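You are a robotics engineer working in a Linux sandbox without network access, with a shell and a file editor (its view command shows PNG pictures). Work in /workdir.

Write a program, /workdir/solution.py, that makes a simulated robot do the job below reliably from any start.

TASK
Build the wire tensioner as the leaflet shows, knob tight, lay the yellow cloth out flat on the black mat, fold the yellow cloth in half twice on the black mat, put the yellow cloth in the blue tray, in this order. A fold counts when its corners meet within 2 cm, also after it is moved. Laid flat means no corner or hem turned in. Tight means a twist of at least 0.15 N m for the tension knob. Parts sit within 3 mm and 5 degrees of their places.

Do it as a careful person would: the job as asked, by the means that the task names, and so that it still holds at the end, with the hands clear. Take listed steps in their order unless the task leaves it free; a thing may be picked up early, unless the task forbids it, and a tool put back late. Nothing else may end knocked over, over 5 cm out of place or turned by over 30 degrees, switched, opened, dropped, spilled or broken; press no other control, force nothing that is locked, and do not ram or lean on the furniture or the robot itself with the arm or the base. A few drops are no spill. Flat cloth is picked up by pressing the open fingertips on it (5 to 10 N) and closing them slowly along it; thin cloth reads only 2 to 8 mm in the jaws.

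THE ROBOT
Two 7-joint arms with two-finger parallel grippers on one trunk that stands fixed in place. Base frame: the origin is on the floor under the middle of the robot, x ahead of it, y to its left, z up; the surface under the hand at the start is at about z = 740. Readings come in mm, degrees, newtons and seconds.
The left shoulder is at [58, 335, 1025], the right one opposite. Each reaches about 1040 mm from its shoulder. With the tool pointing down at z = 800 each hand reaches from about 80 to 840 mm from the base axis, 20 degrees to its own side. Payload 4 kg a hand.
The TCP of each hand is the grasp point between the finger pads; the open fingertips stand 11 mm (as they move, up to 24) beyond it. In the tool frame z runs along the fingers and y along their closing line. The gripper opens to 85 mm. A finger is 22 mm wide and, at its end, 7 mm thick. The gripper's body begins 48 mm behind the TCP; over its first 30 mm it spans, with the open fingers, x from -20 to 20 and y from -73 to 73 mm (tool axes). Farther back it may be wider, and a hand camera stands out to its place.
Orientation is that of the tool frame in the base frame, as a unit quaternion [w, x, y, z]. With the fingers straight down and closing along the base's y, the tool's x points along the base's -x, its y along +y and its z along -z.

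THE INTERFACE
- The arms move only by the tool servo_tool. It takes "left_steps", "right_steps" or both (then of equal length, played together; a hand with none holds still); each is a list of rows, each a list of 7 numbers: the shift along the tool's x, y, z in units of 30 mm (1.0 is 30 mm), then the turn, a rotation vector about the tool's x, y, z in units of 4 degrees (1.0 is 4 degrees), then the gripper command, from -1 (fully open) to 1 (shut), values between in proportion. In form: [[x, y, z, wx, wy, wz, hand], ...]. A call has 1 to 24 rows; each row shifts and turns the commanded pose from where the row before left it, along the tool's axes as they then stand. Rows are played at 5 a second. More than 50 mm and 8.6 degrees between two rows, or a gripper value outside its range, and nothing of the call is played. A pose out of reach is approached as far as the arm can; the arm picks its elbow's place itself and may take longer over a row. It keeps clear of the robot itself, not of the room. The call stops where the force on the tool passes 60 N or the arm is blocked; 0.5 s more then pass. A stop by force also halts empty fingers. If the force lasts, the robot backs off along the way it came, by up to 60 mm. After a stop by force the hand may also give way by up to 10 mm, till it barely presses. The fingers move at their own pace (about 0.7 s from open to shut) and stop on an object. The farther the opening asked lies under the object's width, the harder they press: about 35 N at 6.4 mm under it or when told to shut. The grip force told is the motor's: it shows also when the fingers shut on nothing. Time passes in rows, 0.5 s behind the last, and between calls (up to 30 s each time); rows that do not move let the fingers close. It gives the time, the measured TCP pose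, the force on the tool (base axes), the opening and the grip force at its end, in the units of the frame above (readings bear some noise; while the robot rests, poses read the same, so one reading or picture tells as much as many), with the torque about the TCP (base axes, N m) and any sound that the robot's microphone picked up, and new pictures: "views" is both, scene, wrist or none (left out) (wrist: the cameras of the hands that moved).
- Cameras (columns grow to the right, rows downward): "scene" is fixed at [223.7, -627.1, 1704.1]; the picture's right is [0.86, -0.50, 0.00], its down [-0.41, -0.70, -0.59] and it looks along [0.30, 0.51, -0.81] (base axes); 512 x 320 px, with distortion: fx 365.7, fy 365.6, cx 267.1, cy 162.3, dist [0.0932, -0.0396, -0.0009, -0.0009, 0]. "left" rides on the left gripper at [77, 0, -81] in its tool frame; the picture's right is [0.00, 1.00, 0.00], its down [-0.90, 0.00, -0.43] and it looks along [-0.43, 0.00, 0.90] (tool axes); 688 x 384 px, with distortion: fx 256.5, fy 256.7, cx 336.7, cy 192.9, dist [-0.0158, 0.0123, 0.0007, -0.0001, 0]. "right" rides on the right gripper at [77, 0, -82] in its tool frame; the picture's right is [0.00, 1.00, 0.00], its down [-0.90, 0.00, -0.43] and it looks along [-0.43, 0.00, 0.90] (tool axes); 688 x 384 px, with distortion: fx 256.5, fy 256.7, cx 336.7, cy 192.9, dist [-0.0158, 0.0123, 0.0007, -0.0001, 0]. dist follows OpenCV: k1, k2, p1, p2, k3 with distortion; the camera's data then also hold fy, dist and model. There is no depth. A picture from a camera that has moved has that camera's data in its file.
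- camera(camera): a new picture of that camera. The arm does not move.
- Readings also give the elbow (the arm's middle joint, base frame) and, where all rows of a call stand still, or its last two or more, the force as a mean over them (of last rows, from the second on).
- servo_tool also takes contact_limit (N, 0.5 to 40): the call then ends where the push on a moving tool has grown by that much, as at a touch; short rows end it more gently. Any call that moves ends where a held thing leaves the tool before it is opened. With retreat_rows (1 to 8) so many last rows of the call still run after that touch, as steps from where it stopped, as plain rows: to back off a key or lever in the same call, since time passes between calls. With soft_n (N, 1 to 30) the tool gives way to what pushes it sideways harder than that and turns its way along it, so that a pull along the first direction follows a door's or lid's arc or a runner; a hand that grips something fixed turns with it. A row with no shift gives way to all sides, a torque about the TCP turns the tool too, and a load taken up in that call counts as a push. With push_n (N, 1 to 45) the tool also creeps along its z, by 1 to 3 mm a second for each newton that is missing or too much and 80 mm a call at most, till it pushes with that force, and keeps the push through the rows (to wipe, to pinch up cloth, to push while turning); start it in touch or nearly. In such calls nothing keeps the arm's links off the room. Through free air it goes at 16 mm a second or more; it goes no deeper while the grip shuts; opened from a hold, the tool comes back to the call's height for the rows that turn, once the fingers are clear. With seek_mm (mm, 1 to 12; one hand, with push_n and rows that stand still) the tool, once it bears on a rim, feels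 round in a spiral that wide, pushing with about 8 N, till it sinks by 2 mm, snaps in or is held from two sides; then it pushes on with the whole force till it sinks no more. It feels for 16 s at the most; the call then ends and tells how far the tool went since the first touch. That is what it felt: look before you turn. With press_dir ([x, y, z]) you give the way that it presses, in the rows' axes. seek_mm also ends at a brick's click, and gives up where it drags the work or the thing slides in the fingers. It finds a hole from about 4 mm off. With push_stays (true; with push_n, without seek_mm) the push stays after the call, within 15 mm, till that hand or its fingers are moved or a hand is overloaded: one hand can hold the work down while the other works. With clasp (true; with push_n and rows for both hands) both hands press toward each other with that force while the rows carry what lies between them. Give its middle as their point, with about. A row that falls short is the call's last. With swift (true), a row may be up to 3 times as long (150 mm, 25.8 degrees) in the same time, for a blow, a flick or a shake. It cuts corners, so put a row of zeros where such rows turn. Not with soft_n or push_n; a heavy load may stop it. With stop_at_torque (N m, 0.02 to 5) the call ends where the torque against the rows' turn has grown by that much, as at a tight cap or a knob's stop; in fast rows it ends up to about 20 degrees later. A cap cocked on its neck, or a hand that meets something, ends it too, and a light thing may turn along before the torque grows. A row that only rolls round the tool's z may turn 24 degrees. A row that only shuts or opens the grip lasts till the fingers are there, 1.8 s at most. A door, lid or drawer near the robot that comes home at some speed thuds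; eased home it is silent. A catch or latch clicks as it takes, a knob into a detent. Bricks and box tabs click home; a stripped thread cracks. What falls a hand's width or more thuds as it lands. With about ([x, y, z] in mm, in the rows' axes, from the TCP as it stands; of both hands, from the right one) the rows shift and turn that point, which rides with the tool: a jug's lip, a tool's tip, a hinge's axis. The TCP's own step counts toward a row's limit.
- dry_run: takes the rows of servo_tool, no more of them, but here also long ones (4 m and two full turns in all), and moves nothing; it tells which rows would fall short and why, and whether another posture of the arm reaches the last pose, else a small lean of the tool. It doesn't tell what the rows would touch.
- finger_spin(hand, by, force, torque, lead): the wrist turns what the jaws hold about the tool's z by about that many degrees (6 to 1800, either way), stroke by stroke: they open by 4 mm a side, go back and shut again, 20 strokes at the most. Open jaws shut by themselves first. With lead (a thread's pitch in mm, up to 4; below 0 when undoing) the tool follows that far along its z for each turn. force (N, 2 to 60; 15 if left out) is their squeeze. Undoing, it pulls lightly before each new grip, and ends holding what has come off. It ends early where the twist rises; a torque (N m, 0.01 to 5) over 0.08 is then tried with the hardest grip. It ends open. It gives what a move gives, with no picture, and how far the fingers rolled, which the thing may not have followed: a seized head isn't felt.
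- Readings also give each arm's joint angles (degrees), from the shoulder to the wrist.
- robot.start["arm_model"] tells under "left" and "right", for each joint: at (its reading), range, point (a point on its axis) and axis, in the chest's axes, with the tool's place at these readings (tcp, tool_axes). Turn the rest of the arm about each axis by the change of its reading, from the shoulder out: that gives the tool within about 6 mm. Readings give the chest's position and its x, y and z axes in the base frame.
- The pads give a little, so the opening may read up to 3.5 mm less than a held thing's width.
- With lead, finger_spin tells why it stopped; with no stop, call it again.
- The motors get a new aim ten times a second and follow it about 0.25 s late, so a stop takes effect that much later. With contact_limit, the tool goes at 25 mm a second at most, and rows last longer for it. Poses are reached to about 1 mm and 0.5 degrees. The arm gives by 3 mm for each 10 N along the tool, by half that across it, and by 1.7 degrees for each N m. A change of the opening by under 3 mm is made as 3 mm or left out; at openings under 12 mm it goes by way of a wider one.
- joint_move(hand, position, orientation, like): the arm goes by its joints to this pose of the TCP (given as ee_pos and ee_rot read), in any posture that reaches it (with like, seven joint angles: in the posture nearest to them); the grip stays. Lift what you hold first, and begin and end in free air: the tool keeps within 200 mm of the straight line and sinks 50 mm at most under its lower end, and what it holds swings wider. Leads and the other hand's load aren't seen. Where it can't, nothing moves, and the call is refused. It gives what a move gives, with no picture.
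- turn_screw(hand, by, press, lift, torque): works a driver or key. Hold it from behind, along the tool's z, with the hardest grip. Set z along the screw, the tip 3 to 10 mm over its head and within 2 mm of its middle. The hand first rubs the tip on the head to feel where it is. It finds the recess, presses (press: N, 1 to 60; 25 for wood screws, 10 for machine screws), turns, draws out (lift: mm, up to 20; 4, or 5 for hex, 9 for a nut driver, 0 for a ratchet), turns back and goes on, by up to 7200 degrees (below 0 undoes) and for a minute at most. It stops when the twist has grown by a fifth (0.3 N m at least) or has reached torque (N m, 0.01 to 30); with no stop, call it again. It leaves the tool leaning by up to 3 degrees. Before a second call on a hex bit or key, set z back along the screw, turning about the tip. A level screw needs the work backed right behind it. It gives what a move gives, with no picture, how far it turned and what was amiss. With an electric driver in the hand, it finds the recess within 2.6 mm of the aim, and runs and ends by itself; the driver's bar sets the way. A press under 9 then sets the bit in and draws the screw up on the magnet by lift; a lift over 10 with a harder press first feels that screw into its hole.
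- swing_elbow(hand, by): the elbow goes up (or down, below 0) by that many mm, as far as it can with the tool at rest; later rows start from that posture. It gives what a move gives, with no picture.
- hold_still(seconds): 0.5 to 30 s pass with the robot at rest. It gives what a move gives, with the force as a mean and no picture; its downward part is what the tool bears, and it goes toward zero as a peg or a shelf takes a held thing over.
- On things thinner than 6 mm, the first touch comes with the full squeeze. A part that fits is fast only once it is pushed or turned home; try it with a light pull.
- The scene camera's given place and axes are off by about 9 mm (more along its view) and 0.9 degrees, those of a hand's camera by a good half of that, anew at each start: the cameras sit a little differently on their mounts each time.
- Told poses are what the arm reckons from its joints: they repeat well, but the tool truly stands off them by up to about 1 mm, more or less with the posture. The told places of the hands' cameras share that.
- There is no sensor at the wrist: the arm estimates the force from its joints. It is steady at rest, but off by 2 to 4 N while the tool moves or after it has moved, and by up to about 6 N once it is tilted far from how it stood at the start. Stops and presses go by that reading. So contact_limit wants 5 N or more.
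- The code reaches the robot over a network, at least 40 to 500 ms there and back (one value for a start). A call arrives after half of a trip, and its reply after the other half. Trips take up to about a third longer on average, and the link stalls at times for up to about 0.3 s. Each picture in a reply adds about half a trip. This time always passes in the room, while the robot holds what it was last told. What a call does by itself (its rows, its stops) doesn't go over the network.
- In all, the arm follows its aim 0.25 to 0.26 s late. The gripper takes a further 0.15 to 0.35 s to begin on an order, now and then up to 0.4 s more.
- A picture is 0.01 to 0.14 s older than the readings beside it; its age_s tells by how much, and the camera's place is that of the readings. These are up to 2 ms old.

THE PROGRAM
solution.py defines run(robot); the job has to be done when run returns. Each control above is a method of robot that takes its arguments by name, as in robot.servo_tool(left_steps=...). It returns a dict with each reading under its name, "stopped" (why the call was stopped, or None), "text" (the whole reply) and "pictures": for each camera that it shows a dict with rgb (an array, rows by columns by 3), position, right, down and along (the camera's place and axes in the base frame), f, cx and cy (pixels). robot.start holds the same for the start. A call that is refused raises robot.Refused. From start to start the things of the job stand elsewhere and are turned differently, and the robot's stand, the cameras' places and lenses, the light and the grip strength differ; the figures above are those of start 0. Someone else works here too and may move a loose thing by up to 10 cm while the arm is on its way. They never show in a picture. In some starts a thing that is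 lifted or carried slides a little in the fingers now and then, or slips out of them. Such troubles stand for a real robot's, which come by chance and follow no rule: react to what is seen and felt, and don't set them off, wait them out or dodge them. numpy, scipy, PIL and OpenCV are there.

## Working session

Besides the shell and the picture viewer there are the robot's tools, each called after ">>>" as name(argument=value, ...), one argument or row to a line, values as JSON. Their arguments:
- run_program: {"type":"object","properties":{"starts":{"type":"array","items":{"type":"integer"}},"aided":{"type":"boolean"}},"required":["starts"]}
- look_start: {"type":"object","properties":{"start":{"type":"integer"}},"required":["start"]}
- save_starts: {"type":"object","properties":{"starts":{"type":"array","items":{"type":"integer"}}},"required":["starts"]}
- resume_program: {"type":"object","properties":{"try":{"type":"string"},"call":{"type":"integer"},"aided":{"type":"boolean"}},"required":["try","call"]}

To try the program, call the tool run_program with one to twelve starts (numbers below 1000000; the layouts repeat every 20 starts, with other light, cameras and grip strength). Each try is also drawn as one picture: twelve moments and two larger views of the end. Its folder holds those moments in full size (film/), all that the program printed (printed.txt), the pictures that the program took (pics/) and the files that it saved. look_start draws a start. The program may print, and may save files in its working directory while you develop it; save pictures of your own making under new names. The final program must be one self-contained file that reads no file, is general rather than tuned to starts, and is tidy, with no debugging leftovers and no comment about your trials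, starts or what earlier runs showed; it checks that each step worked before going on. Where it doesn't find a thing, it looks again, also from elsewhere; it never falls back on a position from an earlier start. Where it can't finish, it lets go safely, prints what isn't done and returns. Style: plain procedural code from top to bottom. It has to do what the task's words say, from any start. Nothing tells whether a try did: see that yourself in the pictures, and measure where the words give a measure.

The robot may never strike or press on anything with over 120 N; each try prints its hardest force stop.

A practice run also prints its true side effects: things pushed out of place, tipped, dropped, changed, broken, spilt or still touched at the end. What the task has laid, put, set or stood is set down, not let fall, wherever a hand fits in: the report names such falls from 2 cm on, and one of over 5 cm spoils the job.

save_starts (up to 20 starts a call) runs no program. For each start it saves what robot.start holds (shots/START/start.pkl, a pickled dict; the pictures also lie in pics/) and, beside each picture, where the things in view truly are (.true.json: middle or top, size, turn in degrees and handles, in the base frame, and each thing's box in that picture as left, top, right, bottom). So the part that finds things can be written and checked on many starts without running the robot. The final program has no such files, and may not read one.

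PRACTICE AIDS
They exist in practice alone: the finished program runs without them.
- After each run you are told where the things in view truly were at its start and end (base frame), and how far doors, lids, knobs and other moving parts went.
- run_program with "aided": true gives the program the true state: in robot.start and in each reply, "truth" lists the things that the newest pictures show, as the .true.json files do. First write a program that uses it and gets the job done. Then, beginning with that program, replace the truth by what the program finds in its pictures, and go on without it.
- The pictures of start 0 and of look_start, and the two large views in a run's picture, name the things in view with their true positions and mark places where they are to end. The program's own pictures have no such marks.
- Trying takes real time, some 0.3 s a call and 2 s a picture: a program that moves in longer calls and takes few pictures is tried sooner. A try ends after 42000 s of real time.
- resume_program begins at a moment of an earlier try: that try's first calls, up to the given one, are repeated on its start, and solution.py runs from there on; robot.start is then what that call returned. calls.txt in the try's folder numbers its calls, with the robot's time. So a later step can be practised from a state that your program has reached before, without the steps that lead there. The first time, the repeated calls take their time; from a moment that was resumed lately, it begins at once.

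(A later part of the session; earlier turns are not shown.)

>>> run_program(
  starts=[147,148,154,157,160,161,162,163,165,169,171,172],
  aided=true,
)

```text
start 147: the program ran to its end; ended at 1589 s after 1008 calls; force stops 0; side effects: none; picture: runs/126_start147/film.png
truly, at the start (base frame, mm): tensioner foot middle [486.0, -234.0, 791.0], turned 132.0 degrees; pressure disc middle [556.0, -361.0, 744.0], turned -122.0 degrees; felt pad middle [447.0, -463.0, 745.0], turned -173.0 degrees; felt pad middle [431.0, -367.0, 745.0], turned 151.0 degrees; pressure disc middle [716.0, -202.0, 744.0], turned 176.0 degrees; buffer sleeve middle [775.0, -232.0, 751.0], turned 165.0 degrees; thrust collar middle [585.0, -472.0, 744.0], turned -74.0 degrees; tension knob middle [659.0, -416.0, 748.0], turned 99.0 degrees; yellow cloth middle [771.0, 382.0, 760.0], its own corners [[839.0, 426.0, 781.0], [742.0, 486.0, 745.0], [679.0, 347.0, 776.0], [781.0, 289.0, 745.0]], 24% lying open; black mat top [595.0, 50.0, 742.0], turned -90.0 degrees; tray top [502.0, 408.0, 744.0], turned -91.0 degrees; blue tray middle [502.0, 408.0, 752.0], turned -91.0 degrees
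truly, at the end (base frame, mm): tensioner foot middle [486.0, -234.0, 791.0], turned 132.0 degrees; pressure disc middle [486.0, -234.0, 766.0], turned -42.0 degrees; felt pad middle [486.0, -234.0, 785.0], turned 103.0 degrees; pressure disc middle [487.0, -234.0, 794.0], turned -143.0 degrees; thrust collar middle [486.0, -234.0, 824.0], turned 15.0 degrees; tension knob middle [722.0, 109.0, 750.0], turned -19.0 degrees; yellow cloth middle [771.0, 382.0, 760.0], its own corners [[839.0, 426.0, 781.0], [742.0, 486.0, 745.0], [679.0, 347.0, 776.0], [781.0, 289.0, 745.0]], 24% lying open; black mat top [595.0, 50.0, 742.0], turned -90.0 degrees; tray top [502.0, 408.0, 744.0], turned -91.0 degrees; blue tray middle [502.0, 408.0, 752.0], turned -91.0 degrees
Not done: build the tensioner, lay the cloth out flat, fold the cloth twice, put the cloth in the tray (the tension knob could not be found and picked up).

start 148: the program ran to its end; ended at 1130 s after 715 calls; force stops 0; side effects: none; picture: runs/126_start148/film.png
truly, at the start (base frame, mm): tensioner foot middle [299.0, -270.0, 791.0], turned 57.0 degrees; pressure disc middle [535.0, -383.0, 744.0], turned -142.0 degrees; felt pad middle [616.0, -297.0, 745.0], turned -73.0 degrees; felt pad middle [419.0, -187.0, 746.0], turned 84.0 degrees; pressure disc middle [333.0, -376.0, 744.0], turned -38.0 degrees; buffer sleeve middle [493.0, -266.0, 751.0], turned 159.0 degrees; thrust collar middle [358.0, -438.0, 744.0], turned 125.0 degrees; tension knob middle [493.0, -190.0, 748.0], turned 89.0 degrees; yellow cloth middle [733.0, 326.0, 760.0], its own corners [[756.0, 404.0, 781.0], [643.0, 388.0, 745.0], [684.0, 240.0, 776.0], [799.0, 261.0, 745.0]], 25% lying open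; black mat top [445.0, 50.0, 742.0], turned -90.0 degrees; tray top [369.0, 403.0, 744.0], turned -91.0 degrees; blue tray middle [369.0, 403.0, 752.0], turned -91.0 degrees; white tub middle [731.0, 327.0, 760.0], turned -75.0 degrees
truly, at the end (base frame, mm): tensioner foot middle [299.0, -270.0, 791.0], turned 57.0 degrees; pressure disc middle [300.0, -271.0, 794.0], turned -136.0 degrees; felt pad middle [299.0, -270.0, 775.0], turned 76.0 degrees; pressure disc middle [299.0, -270.0, 766.0], turned 44.0 degrees; buffer sleeve middle [299.0, -271.0, 809.0], turned 130.0 degrees; thrust collar middle [273.0, -200.0, 753.0], turned 57.0 degrees; tension knob middle [493.0, -190.0, 748.0], turned 89.0 degrees; yellow cloth middle [733.0, 326.0, 760.0], its own corners [[756.0, 404.0, 781.0], [643.0, 388.0, 745.0], [684.0, 240.0, 776.0], [799.0, 261.0, 745.0]], 25% lying open; black mat top [445.0, 50.0, 742.0], turned -90.0 degrees; tray top [369.0, 403.0, 744.0], turned -91.0 degrees; blue tray middle [369.0, 403.0, 752.0], turned -91.0 degrees
Not done: build the tensioner, lay the cloth out flat, fold the cloth twice, put the cloth in the tray (the thrust collar could not be found and picked up).

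start 154: the program ran to its end; ended at 1495 s after 836 calls; force stops 0; side effects: none; picture: runs/126_start154/film.png
truly, at the start (base frame, mm): tensioner foot middle [469.0, -342.0, 791.0], turned -137.0 degrees; pressure disc middle [577.0, -414.0, 744.0], turned 88.0 degrees; felt pad middle [513.0, -531.0, 745.0], turned 113.0 degrees; felt pad middle [735.0, -361.0, 745.0], turned 47.0 degrees; pressure disc middle [594.0, -339.0, 744.0], turned -137.0 degrees; buffer sleeve middle [679.0, -408.0, 751.0], turned -51.0 degrees; thrust collar middle [675.0, -245.0, 744.0], turned 8.0 degrees; tension knob middle [735.0, -263.0, 748.0], turned -120.0 degrees; yellow cloth middle [756.0, 369.0, 760.0], its own corners [[794.0, 441.0, 781.0], [679.0, 446.0, 745.0], [692.0, 293.0, 776.0], [810.0, 292.0, 745.0]], 25% lying open; black mat top [595.0, 0.0, 742.0], turned -90.0 degrees; tray top [526.0, 374.0, 744.0], turned -86.0 degrees; blue tray middle [526.0, 374.0, 752.0], turned -86.0 degrees; white tub middle [755.0, 370.0, 760.0], turned -86.0 degrees
truly, at the end (base frame, mm): tensioner foot middle [470.0, -341.0, 791.0], turned -137.0 degrees; pressure disc middle [470.0, -341.0, 794.0], turned -52.0 degrees; felt pad middle [470.0, -341.0, 775.0], turned -3.0 degrees; pressure disc middle [470.0, -341.0, 766.0], turned -84.0 degrees; buffer sleeve middle [470.0, -341.0, 809.0], turned 22.0 degrees; thrust collar middle [470.0, -341.0, 824.0], turned 112.0 degrees; tension knob middle [470.0, -341.0, 837.0], turned -161.0 degrees; yellow cloth middle [756.0, 369.0, 760.0], its own corners [[794.0, 441.0, 781.0], [679.0, 446.0, 745.0], [692.0, 293.0, 776.0], [810.0, 292.0, 745.0]], 25% lying open; black mat top [595.0, 0.0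, 742.0], turned -90.0 degrees; tray top [526.0, 374.0, 744.0], turned -86.0 degrees; blue tray middle [526.0, 374.0, 752.0], turned -86.0 degrees

start 157: the program ran to its end; ended at 268 s after 166 calls; force stops 0; side effects: none; picture: runs/126_start157/film.png
truly, at the start (base frame, mm): tensioner foot middle [304.0, -254.0, 793.0], turned -117.0 degrees; pressure disc middle [509.0, -240.0, 744.0], turned 166.0 degrees; felt pad middle [461.0, -403.0, 745.0], turned 151.0 degrees; felt pad middle [374.0, -502.0, 745.0], turned 114.0 degrees; pressure disc middle [359.0, -368.0, 744.0], turned 151.0 degrees; buffer sleeve middle [528.0, -341.0, 751.0], turned -96.0 degrees; thrust collar middle [570.0, -413.0, 744.0], turned -173.0 degrees; tension knob middle [478.0, -315.0, 748.0], turned -139.0 degrees; yellow cloth middle [632.0, 329.0, 760.0], its own corners [[674.0, 398.0, 781.0], [561.0, 411.0, 745.0], [564.0, 257.0, 776.0], [681.0, 249.0, 745.0]], 24% lying open; black mat top [445.0, 0.0, 742.0], turned -90.0 degrees; tray top [356.0, 356.0, 744.0], turned -87.0 degrees; blue tray middle [356.0, 356.0, 752.0], turned -87.0 degrees; white tub middle [631.0, 330.0, 760.0], turned -90.0 degrees
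truly, at the end (base frame, mm): tensioner foot middle [304.0, -254.0, 793.0], turned -117.0 degrees; pressure disc middle [310.0, -290.0, 766.0], turned 162.0 degrees; felt pad middle [461.0, -403.0, 745.0], turned 151.0 degrees; felt pad middle [374.0, -502.0, 745.0], turned 114.0 degrees; pressure disc middle [297.0, -298.0, 756.0], turned 153.0 degrees; buffer sleeve middle [528.0, -341.0, 751.0], turned -96.0 degrees; thrust collar middle [570.0, -413.0, 744.0], turned -173.0 degrees; tension knob middle [478.0, -315.0, 748.0], turned -139.0 degrees; yellow cloth middle [632.0, 329.0, 760.0], its own corners [[674.0, 398.0, 781.0], [561.0, 411.0, 745.0], [564.0, 257.0, 776.0], [681.0, 249.0, 745.0]], 24% lying open; black mat top [445.0, 0.0, 742.0], turned -90.0 degrees; tray top [356.0, 356.0, 744.0], turned -87.0 degrees; blue tray middle [356.0, 356.0, 752.0], turned -87.0 degrees; white tub middle [631.0, 330.0, 760.0], turned -90.0 degrees
Not done: build the tensioner, lay the cloth out flat, fold the cloth twice, put the cloth in the tray (the pressure disc could not be found and picked up).

start 160: the program ran to its end; ended at 1260 s after 790 calls; force stops 0; side effects: none; picture: runs/126_start160/film.png
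truly, at the start (base frame, mm): tensioner foot middle [398.0, -181.0, 791.0], turned -71.0 degrees; pressure disc middle [688.0, -153.0, 744.0], turned 79.0 degrees; felt pad middle [470.0, -303.0, 745.0], turned 131.0 degrees; felt pad middle [611.0, -285.0, 745.0], turned 156.0 degrees; pressure disc middle [634.0, -407.0, 744.0], turned 159.0 degrees; buffer sleeve middle [743.0, -267.0, 751.0], turned 164.0 degrees; thrust collar middle [453.0, -411.0, 744.0], turned 44.0 degrees; tension knob middle [607.0, -191.0, 748.0], turned -126.0 degrees; yellow cloth middle [811.0, 379.0, 760.0], its own corners [[813.0, 460.0, 781.0], [708.0, 413.0, 745.0], [788.0, 282.0, 776.0], [894.0, 334.0, 745.0]], 25% lying open; black mat top [545.0, 100.0, 742.0], turned -90.0 degrees; tray top [470.0, 471.0, 744.0], turned -89.0 degrees; blue tray middle [470.0, 471.0, 752.0], turned -89.0 degrees
truly, at the end (base frame, mm): tensioner foot middle [398.0, -181.0, 791.0], turned -70.0 degrees; felt pad middle [399.0, -181.0, 775.0], turned 129.0 degrees; pressure disc middle [399.0, -181.0, 794.0], turned -38.0 degrees; buffer sleeve middle [398.0, -180.0, 809.0], turned -151.0 degrees; tension knob middle [398.0, -181.0, 837.0], turned -139.0 degrees; yellow cloth middle [811.0, 379.0, 760.0], its own corners [[813.0, 460.0, 781.0], [708.0, 413.0, 745.0], [788.0, 282.0, 776.0], [894.0, 334.0, 745.0]], 25% lying open; black mat top [545.0, 100.0, 742.0], turned -90.0 degrees; tray top [470.0, 471.0, 744.0], turned -89.0 degrees; blue tray middle [470.0, 471.0, 752.0], turned -89.0 degrees

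start 161: the program ran to its end; ended at 607 s after 374 calls; force stops 0; side effects: none; picture: runs/126_start161/film.png
truly, at the start (base frame, mm): tensioner foot middle [402.0, -233.0, 791.0], turned -157.0 degrees; pressure disc middle [393.0, -350.0, 744.0], turned 137.0 degrees; felt pad middle [288.0, -354.0, 745.0], turned 46.0 degrees; felt pad middle [550.0, -394.0, 745.0], turned 79.0 degrees; pressure disc middle [550.0, -464.0, 744.0], turned 156.0 degrees; buffer sleeve middle [527.0, -237.0, 751.0], turned 157.0 degrees; thrust collar middle [288.0, -413.0, 744.0], turned -134.0 degrees; tension knob middle [431.0, -470.0, 748.0], turned 67.0 degrees; yellow cloth middle [593.0, 425.0, 760.0], its own corners [[636.0, 494.0, 781.0], [523.0, 507.0, 745.0], [524.0, 354.0, 776.0], [641.0, 344.0, 745.0]], 24% lying open; black mat top [445.0, 50.0, 742.0], turned -90.0 degrees; tray top [377.0, 417.0, 744.0], turned -89.0 degrees; tensioner leaflet middle [781.0, -292.0, 873.0], turned -92.0 degrees; blue tray middle [377.0, 417.0, 752.0], turned -89.0 degrees
truly, at the end (base frame, mm): tensioner foot middle [402.0, -233.0, 791.0], turned -157.0 degrees; pressure disc middle [402.0, -233.0, 766.0], turned -153.0 degrees; felt pad middle [402.0, -233.0, 785.0], turned 135.0 degrees; felt pad middle [402.0, -233.0, 775.0], turned -172.0 degrees; buffer sleeve middle [527.0, -237.0, 751.0], turned 157.0 degrees; thrust collar middle [288.0, -413.0, 744.0], turned -134.0 degrees; tension knob middle [431.0, -470.0, 748.0], turned 67.0 degrees; yellow cloth middle [593.0, 425.0, 760.0], its own corners [[636.0, 494.0, 781.0], [523.0, 507.0, 745.0], [524.0, 354.0, 776.0], [641.0, 344.0, 745.0]], 24% lying open; black mat top [445.0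, 50.0, 742.0], turned -90.0 degrees; blue tray middle [377.0, 417.0, 752.0], turned -89.0 degrees; white tub middle [592.0, 426.0, 760.0], turned -90.0 degrees
Not done: build the tensioner, lay the cloth out flat, fold the cloth twice, put the cloth in the tray (the pressure disc could not be found and picked up).

start 162: the program ran to its end; ended at 799 s after 494 calls; force stops 0; side effects: none; picture: runs/126_start162/film.png
truly, at the start (base frame, mm): tensioner foot middle [730.0, -352.0, 791.0], turned -84.0 degrees; pressure disc middle [565.0, -306.0, 744.0], turned -170.0 degrees; felt pad middle [549.0, -450.0, 745.0], turned -151.0 degrees; felt pad middle [720.0, -216.0, 745.0], turned -149.0 degrees; pressure disc middle [447.0, -293.0, 744.0], turned -89.0 degrees; buffer sleeve middle [615.0, -361.0, 751.0], turned -172.0 degrees; thrust collar middle [632.0, -200.0, 744.0], turned -26.0 degrees; tension knob middle [371.0, -294.0, 748.0], turned -21.0 degrees; yellow cloth middle [722.0, 377.0, 760.0], its own corners [[750.0, 453.0, 781.0], [636.0, 443.0, 745.0], [669.0, 293.0, 776.0], [785.0, 308.0, 745.0]], 25% lying open; black mat top [545.0, 50.0, 742.0], turned -90.0 degrees; tray top [473.0, 447.0, 744.0], turned -84.0 degrees; blue tray middle [473.0, 447.0, 752.0], turned -84.0 degrees
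truly, at the end (base frame, mm): tensioner foot middle [731.0, -353.0, 791.0], turned -84.0 degrees; pressure disc middle [700.0, -411.0, 758.0], turned -180.0 degrees; felt pad middle [731.0, -353.0, 785.0], turned 155.0 degrees; felt pad middle [731.0, -352.0, 775.0], turned 173.0 degrees; pressure disc middle [731.0, -352.0, 766.0], turned -106.0 degrees; buffer sleeve middle [615.0, -361.0, 751.0], turned -172.0 degrees; thrust collar middle [632.0, -200.0, 744.0], turned -26.0 degrees; tension knob middle [371.0, -294.0, 748.0], turned -21.0 degrees; yellow cloth middle [722.0, 377.0, 760.0], its own corners [[750.0, 453.0, 781.0], [636.0, 443.0, 745.0], [669.0, 293.0, 776.0], [785.0, 308.0, 745.0]], 25% lying open; black mat top [545.0, 50.0, 742.0], turned -90.0 degrees; tray top [473.0, 447.0, 744.0], turned -84.0 degrees; blue tray middle [473.0, 447.0, 752.0], turned -84.0 degrees
Not done: build the tensioner, lay the cloth out flat, fold the cloth twice, put the cloth in the tray (the pressure disc could not be found and picked up).

start 163: the program ran to its end; ended at 871 s after 623 calls; force stops 0; side effects: none; picture: runs/126_start163/film.png
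truly, at the start (base frame, mm): tensioner foot middle [490.0, -413.0, 791.0], turned -176.0 degrees; pressure disc middle [415.0, -210.0, 744.0], turned -37.0 degrees; felt pad middle [583.0, -259.0, 745.0], turned -68.0 degrees; felt pad middle [514.0, -241.0, 745.0], turned 12.0 degrees; pressure disc middle [647.0, -254.0, 744.0], turned 130.0 degrees; buffer sleeve middle [655.0, -356.0, 751.0], turned -46.0 degrees; thrust collar middle [652.0, -477.0, 744.0], turned 154.0 degrees; tension knob middle [749.0, -205.0, 748.0], turned -91.0 degrees; yellow cloth middle [859.0, 369.0, 760.0], its own corners [[889.0, 444.0, 781.0], [775.0, 437.0, 745.0], [804.0, 286.0, 776.0], [921.0, 298.0, 745.0]], 24% lying open; black mat top [595.0, 50.0, 742.0], turned -90.0 degrees; tray top [522.0, 398.0, 744.0], turned -91.0 degrees
truly, at the end (base frame, mm): tensioner foot middle [488.0, -355.0, 791.0], turned -174.0 degrees; pressure disc middle [488.0, -356.0, 766.0], turned 49.0 degrees; felt pad middle [488.0, -356.0, 775.0], turned 18.0 degrees; felt pad middle [488.0, -355.0, 785.0], turned -76.0 degrees; pressure disc middle [488.0, -355.0, 794.0], turned 67.0 degrees; buffer sleeve middle [488.0, -355.0, 809.0], turned 163.0 degrees; thrust collar middle [517.0, -355.0, 778.0], turned -38.0 degrees; tension knob middle [749.0, -205.0, 748.0], turned -91.0 degrees; yellow cloth middle [859.0, 369.0, 760.0], its own corners [[889.0, 444.0, 781.0], [775.0, 437.0, 745.0], [804.0, 286.0, 776.0], [921.0, 298.0, 745.0]], 24% lying open; black mat top [595.0, 50.0, 742.0], turned -90.0 degrees; tray top [522.0, 398.0, 744.0], turned -91.0 degrees; blue tray middle [522.0, 398.0, 752.0], turned -91.0 degrees
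Not done: build the tensioner, lay the cloth out flat, fold the cloth twice, put the cloth in the tray (the thrust collar could not be found and picked up).

start 165: the program ran to its end; ended at 1370 s after 775 calls; force stops 1, the hardest at 60 N; side effects: none; picture: runs/126_start165/film.png
truly, at the start (base frame, mm): tensioner foot middle [416.0, -389.0, 791.0], turned -11.0 degrees; pressure disc middle [308.0, -316.0, 744.0], turned -61.0 degrees; felt pad middle [314.0, -499.0, 745.0], turned 151.0 degrees; felt pad middle [328.0, -237.0, 745.0], turned 141.0 degrees; pressure disc middle [483.0, -291.0, 744.0], turned 178.0 degrees; buffer sleeve middle [630.0, -233.0, 751.0], turned -5.0 degrees; thrust collar middle [573.0, -306.0, 744.0], turned -107.0 degrees; tension knob middle [632.0, -436.0, 748.0], turned 125.0 degrees; yellow cloth middle [627.0, 359.0, 760.0], its own corners [[671.0, 427.0, 781.0], [558.0, 443.0, 745.0], [556.0, 290.0, 776.0], [673.0, 278.0, 745.0]], 24% lying open; black mat top [445.0, 0.0, 742.0], turned -90.0 degrees; tray top [366.0, 401.0, 744.0], turned -83.0 degrees; tensioner leaflet middle [794.0, -417.0, 873.0], turned -87.0 degrees; blue tray middle [366.0, 401.0, 752.0], turned -83.0 degrees
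truly, at the end (base frame, mm): tensioner foot middle [417.0, -388.0, 791.0], turned -8.0 degrees; pressure disc middle [417.0, -388.0, 794.0], turned -23.0 degrees; felt pad middle [417.0, -388.0, 775.0], turned -61.0 degrees; felt pad middle [417.0, -388.0, 785.0], turned 127.0 degrees; pressure disc middle [417.0, -388.0, 766.0], turned -83.0 degrees; buffer sleeve middle [417.0, -388.0, 809.0], turned -7.0 degrees; tension knob middle [417.0, -388.0, 837.0], turned 118.0 degrees; yellow cloth middle [627.0, 359.0, 760.0], its own corners [[671.0, 427.0, 781.0], [558.0, 443.0, 745.0], [556.0, 290.0, 776.0], [673.0, 278.0, 745.0]], 24% lying open; black mat top [445.0, 0.0, 742.0], turned -90.0 degrees; tray top [366.0, 401.0, 744.0], turned -83.0 degrees; blue tray middle [366.0, 401.0, 752.0], turned -83.0 degrees; white tub middle [626.0, 360.0, 760.0], turned -91.0 degrees

start 169: the program ran to its end; ended at 2372 s after 1308 calls; force stops 0; side effects: none; picture: runs/126_start169/film.png
truly, at the start (base frame, mm): tensioner foot middle [307.0, -328.0, 793.0], turned -114.0 degrees; pressure disc middle [574.0, -379.0, 744.0], turned -83.0 degrees; felt pad middle [567.0, -441.0, 745.0], turned 128.0 degrees; felt pad middle [344.0, -442.0, 745.0], turned 28.0 degrees; pressure disc middle [482.0, -363.0, 744.0], turned -120.0 degrees; buffer sleeve middle [570.0, -521.0, 751.0], turned -25.0 degrees; thrust collar middle [432.0, -520.0, 744.0], turned 115.0 degrees; tension knob middle [344.0, -547.0, 748.0], turned 75.0 degrees; yellow cloth middle [635.0, 286.0, 760.0], its own corners [[691.0, 345.0, 781.0], [583.0, 381.0, 745.0], [553.0, 231.0, 776.0], [666.0, 198.0, 745.0]], 24% lying open; black mat top [445.0, -50.0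, 742.0], turned -90.0 degrees; tray top [368.0, 315.0, 744.0], turned -93.0 degrees; white tub middle [634.0, 287.0, 760.0], turned -102.0 degrees; blue tray middle [368.0, 315.0, 752.0], turned -93.0 degrees
truly, at the end (base frame, mm): tensioner foot middle [307.0, -328.0, 793.0], turned -114.0 degrees; pressure disc middle [307.0, -328.0, 767.0], turned 0.0 degrees; felt pad middle [307.0, -327.0, 776.0], turned -174.0 degrees; felt pad middle [265.0, -271.0, 747.0], turned 174.0 degrees; pressure disc middle [360.0, -326.0, 753.0], turned -128.0 degrees; buffer sleeve middle [570.0, -521.0, 751.0], turned -25.0 degrees; thrust collar middle [432.0, -520.0, 744.0], turned 115.0 degrees; tension knob middle [344.0, -547.0, 748.0], turned 75.0 degrees; black mat top [445.0, -50.0, 742.0], turned -90.0 degrees; blue tray middle [368.0, 315.0, 752.0], turned -93.0 degrees
Not done: build the tensioner, lay the cloth out flat, fold the cloth twice, put the cloth in the tray (the felt pad could not be found and picked up).

start 171: the program ran to its end; ended at 1075 s after 673 calls; force stops 0; side effects: none; picture: runs/126_start171/film.png
truly, at the start (base frame, mm): tensioner foot middle [377.0, -185.0, 793.0], turned 1.0 degrees; pressure disc middle [500.0, -486.0, 744.0], turned 14.0 degrees; felt pad middle [464.0, -330.0, 745.0], turned 40.0 degrees; felt pad middle [308.0, -296.0, 745.0], turned -94.0 degrees; pressure disc middle [470.0, -114.0, 746.0], turned 4.0 degrees; buffer sleeve middle [507.0, -191.0, 751.0], turned 63.0 degrees; thrust collar middle [348.0, -447.0, 744.0], turned 102.0 degrees; tension knob middle [540.0, -365.0, 748.0], turned 173.0 degrees; yellow cloth middle [688.0, 352.0, 760.0], its own corners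 [[736.0, 417.0, 781.0], [624.0, 439.0, 745.0], [613.0, 286.0, 776.0], [730.0, 268.0, 745.0]], 25% lying open; black mat top [445.0, 50.0, 742.0], turned -90.0 degrees; tray top [378.0, 431.0, 744.0], turned -87.0 degrees; tensioner leaflet middle [786.0, -353.0, 873.0], turned -97.0 degrees; blue tray middle [378.0, 431.0, 752.0], turned -87.0 degrees; white tub middle [687.0, 353.0, 760.0], turned -95.0 degrees
truly, at the end (base frame, mm): tensioner foot middle [378.0, -183.0, 793.0], turned 3.0 degrees; pressure disc middle [378.0, -182.0, 768.0], turned 54.0 degrees; felt pad middle [378.0, -183.0, 776.0], turned 119.0 degrees; felt pad middle [378.0, -183.0, 786.0], turned -53.0 degrees; pressure disc middle [378.0, -183.0, 795.0], turned 36.0 degrees; buffer sleeve middle [378.0, -184.0, 810.0], turned 79.0 degrees; thrust collar middle [420.0, -194.0, 766.0], turned -111.0 degrees; tension knob middle [540.0, -365.0, 748.0], turned 173.0 degrees; yellow cloth middle [688.0, 352.0, 760.0], its own corners [[736.0, 417.0, 781.0], [624.0, 439.0, 745.0], [613.0, 286.0, 776.0], [730.0, 268.0, 745.0]], 25% lying open; black mat top [445.0, 50.0, 742.0], turned -90.0 degrees; tray top [378.0, 431.0, 744.0], turned -87.0 degrees; blue tray middle [378.0, 431.0, 752.0], turned -87.0 degrees; white tub middle [687.0, 353.0, 760.0], turned -95.0 degrees
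Not done: build the tensioner, lay the cloth out flat, fold the cloth twice, put the cloth in the tray (the thrust collar could not be found and picked up).

start 172: the program ran to its end; ended at 1590 s after 759 calls; force stops 0; side effects: none; picture: runs/126_start172/film.png
truly, at the start (base frame, mm): tensioner foot middle [411.0, -223.0, 791.0], turned -16.0 degrees; pressure disc middle [368.0, -351.0, 744.0], turned -94.0 degrees; felt pad middle [426.0, -445.0, 745.0], turned -41.0 degrees; felt pad middle [451.0, -339.0, 745.0], turned -40.0 degrees; pressure disc middle [633.0, -401.0, 744.0], turned -124.0 degrees; buffer sleeve middle [563.0, -366.0, 751.0], turned 67.0 degrees; thrust collar middle [556.0, -221.0, 744.0], turned -55.0 degrees; tension knob middle [513.0, -309.0, 748.0], turned 173.0 degrees; yellow cloth middle [759.0, 366.0, 760.0], its own corners [[760.0, 447.0, 781.0], [656.0, 399.0, 745.0], [736.0, 269.0, 776.0], [841.0, 322.0, 745.0]], 25% lying open; black mat top [495.0, 50.0, 742.0], turned -90.0 degrees; tray top [417.0, 417.0, 744.0], turned -96.0 degrees; blue tray middle [417.0, 417.0, 752.0], turned -96.0 degrees; white tub middle [757.0, 366.0, 760.0], turned -59.0 degrees; tensioner leaflet middle [862.0, -350.0, 873.0], turned -89.0 degrees
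truly, at the end (base frame, mm): tensioner foot middle [412.0, -222.0, 791.0], turned -16.0 degrees; pressure disc middle [411.0, -222.0, 794.0], turned 121.0 degrees; felt pad middle [412.0, -222.0, 775.0], turned -121.0 degrees; thrust collar middle [412.0, -223.0, 824.0], turned -52.0 degrees; tension knob middle [412.0, -222.0, 837.0], turned 140.0 degrees; yellow cloth middle [759.0, 366.0, 760.0], its own corners [[760.0, 447.0, 781.0], [656.0, 399.0, 745.0], [736.0, 269.0, 776.0], [841.0, 322.0, 745.0]], 25% lying open; black mat top [495.0, 50.0, 742.0], turned -90.0 degrees; tray top [417.0, 417.0, 744.0], turned -96.0 degrees; blue tray middle [417.0, 417.0, 752.0], turned -96.0 degrees
```

```bash
cd /workdir/dev; mkdir -p old/ctx23; cp p?_*.py old/ctx23/; ls; wc -l p?_*.py
```

```text
at.py
bb.py
bs.sh
c1.py
c10.py
c11.py
c12.py
c13.py
c14.py
c15.py
c16.py
c17.py
c18.py
c19.py
c2.py
c20.py
c21.py
c22.py
c23.py
c24.py
c25.py
c26.py
c27.py
c28.py
c29.py
c3.py
c30.py
c31.py
c32.py
c33.py
c34.py
c35.py
c36.py
c37.py
c38.py
c39.py
c4.py
c40.py
c41.py
c42.py
c43.py
c44.py
c45.py
c46.py
c47.py
c48.py
c49.py
c5.py
c50.py
c51.py
c51b.py
c52.py
c53.py
c6.py
c7.py
c8.py
c9.py
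cal1.py
cal2.py
cb.py
cl.py
cm.py
cr.py
cu.py
cv.py
cw.py
cz.py
dbg.py
e1.py
e10.py
e2.py
e3.py
e4.py
e5.py
e6.py
e7.py
e8.py
e9.py
ear.py
ed.py
endpics.py
ep.py
er.py
et.py
f1.py
f2.py
f2pics.py
first.py
full.py
fv.py
go.sh
grip.py
ho.py
ih.py
last.sh
layouts.pkl
lg.sh
lib0.py
lq.sh
m9.py
m9b.py
mk.sh
mont.py
mv.py
oc.py
off.py
old
os1.py
out113.py
outl.pkl
p1_core.py
p2_survey.py
p3_parts.py
p4_tensioner.py
p5_cloth.py
p6_handling.py
p7_fold.py
p8_job.py
pk.py
rep.py
room.py
rs.py
sh.py
shd.py
sm.py
sp.py
st.py
state.py
state_packets.py
stg.py
stg2.py
stk.py
strip.py
t1.py
t2.py
t3.py
t4.py
t5.py
t6.py
t7.py
t8.py
t_cloth.py
t_foot.py
t_parts.py
t_tips.py
t_tub.py
tb.py
tl.sh
tp1.py
tq.py
tr.py
trays.py
tv.py
v.py
vw.py
vw2.py
zc.py
zk.py
zs.py
   392 p1_core.py
   152 p2_survey.py
   204 p3_parts.py
   515 p4_tensioner.py
   159 p5_cloth.py
   610 p6_handling.py
   445 p7_fold.py
    82 p8_job.py
  2559 total
```

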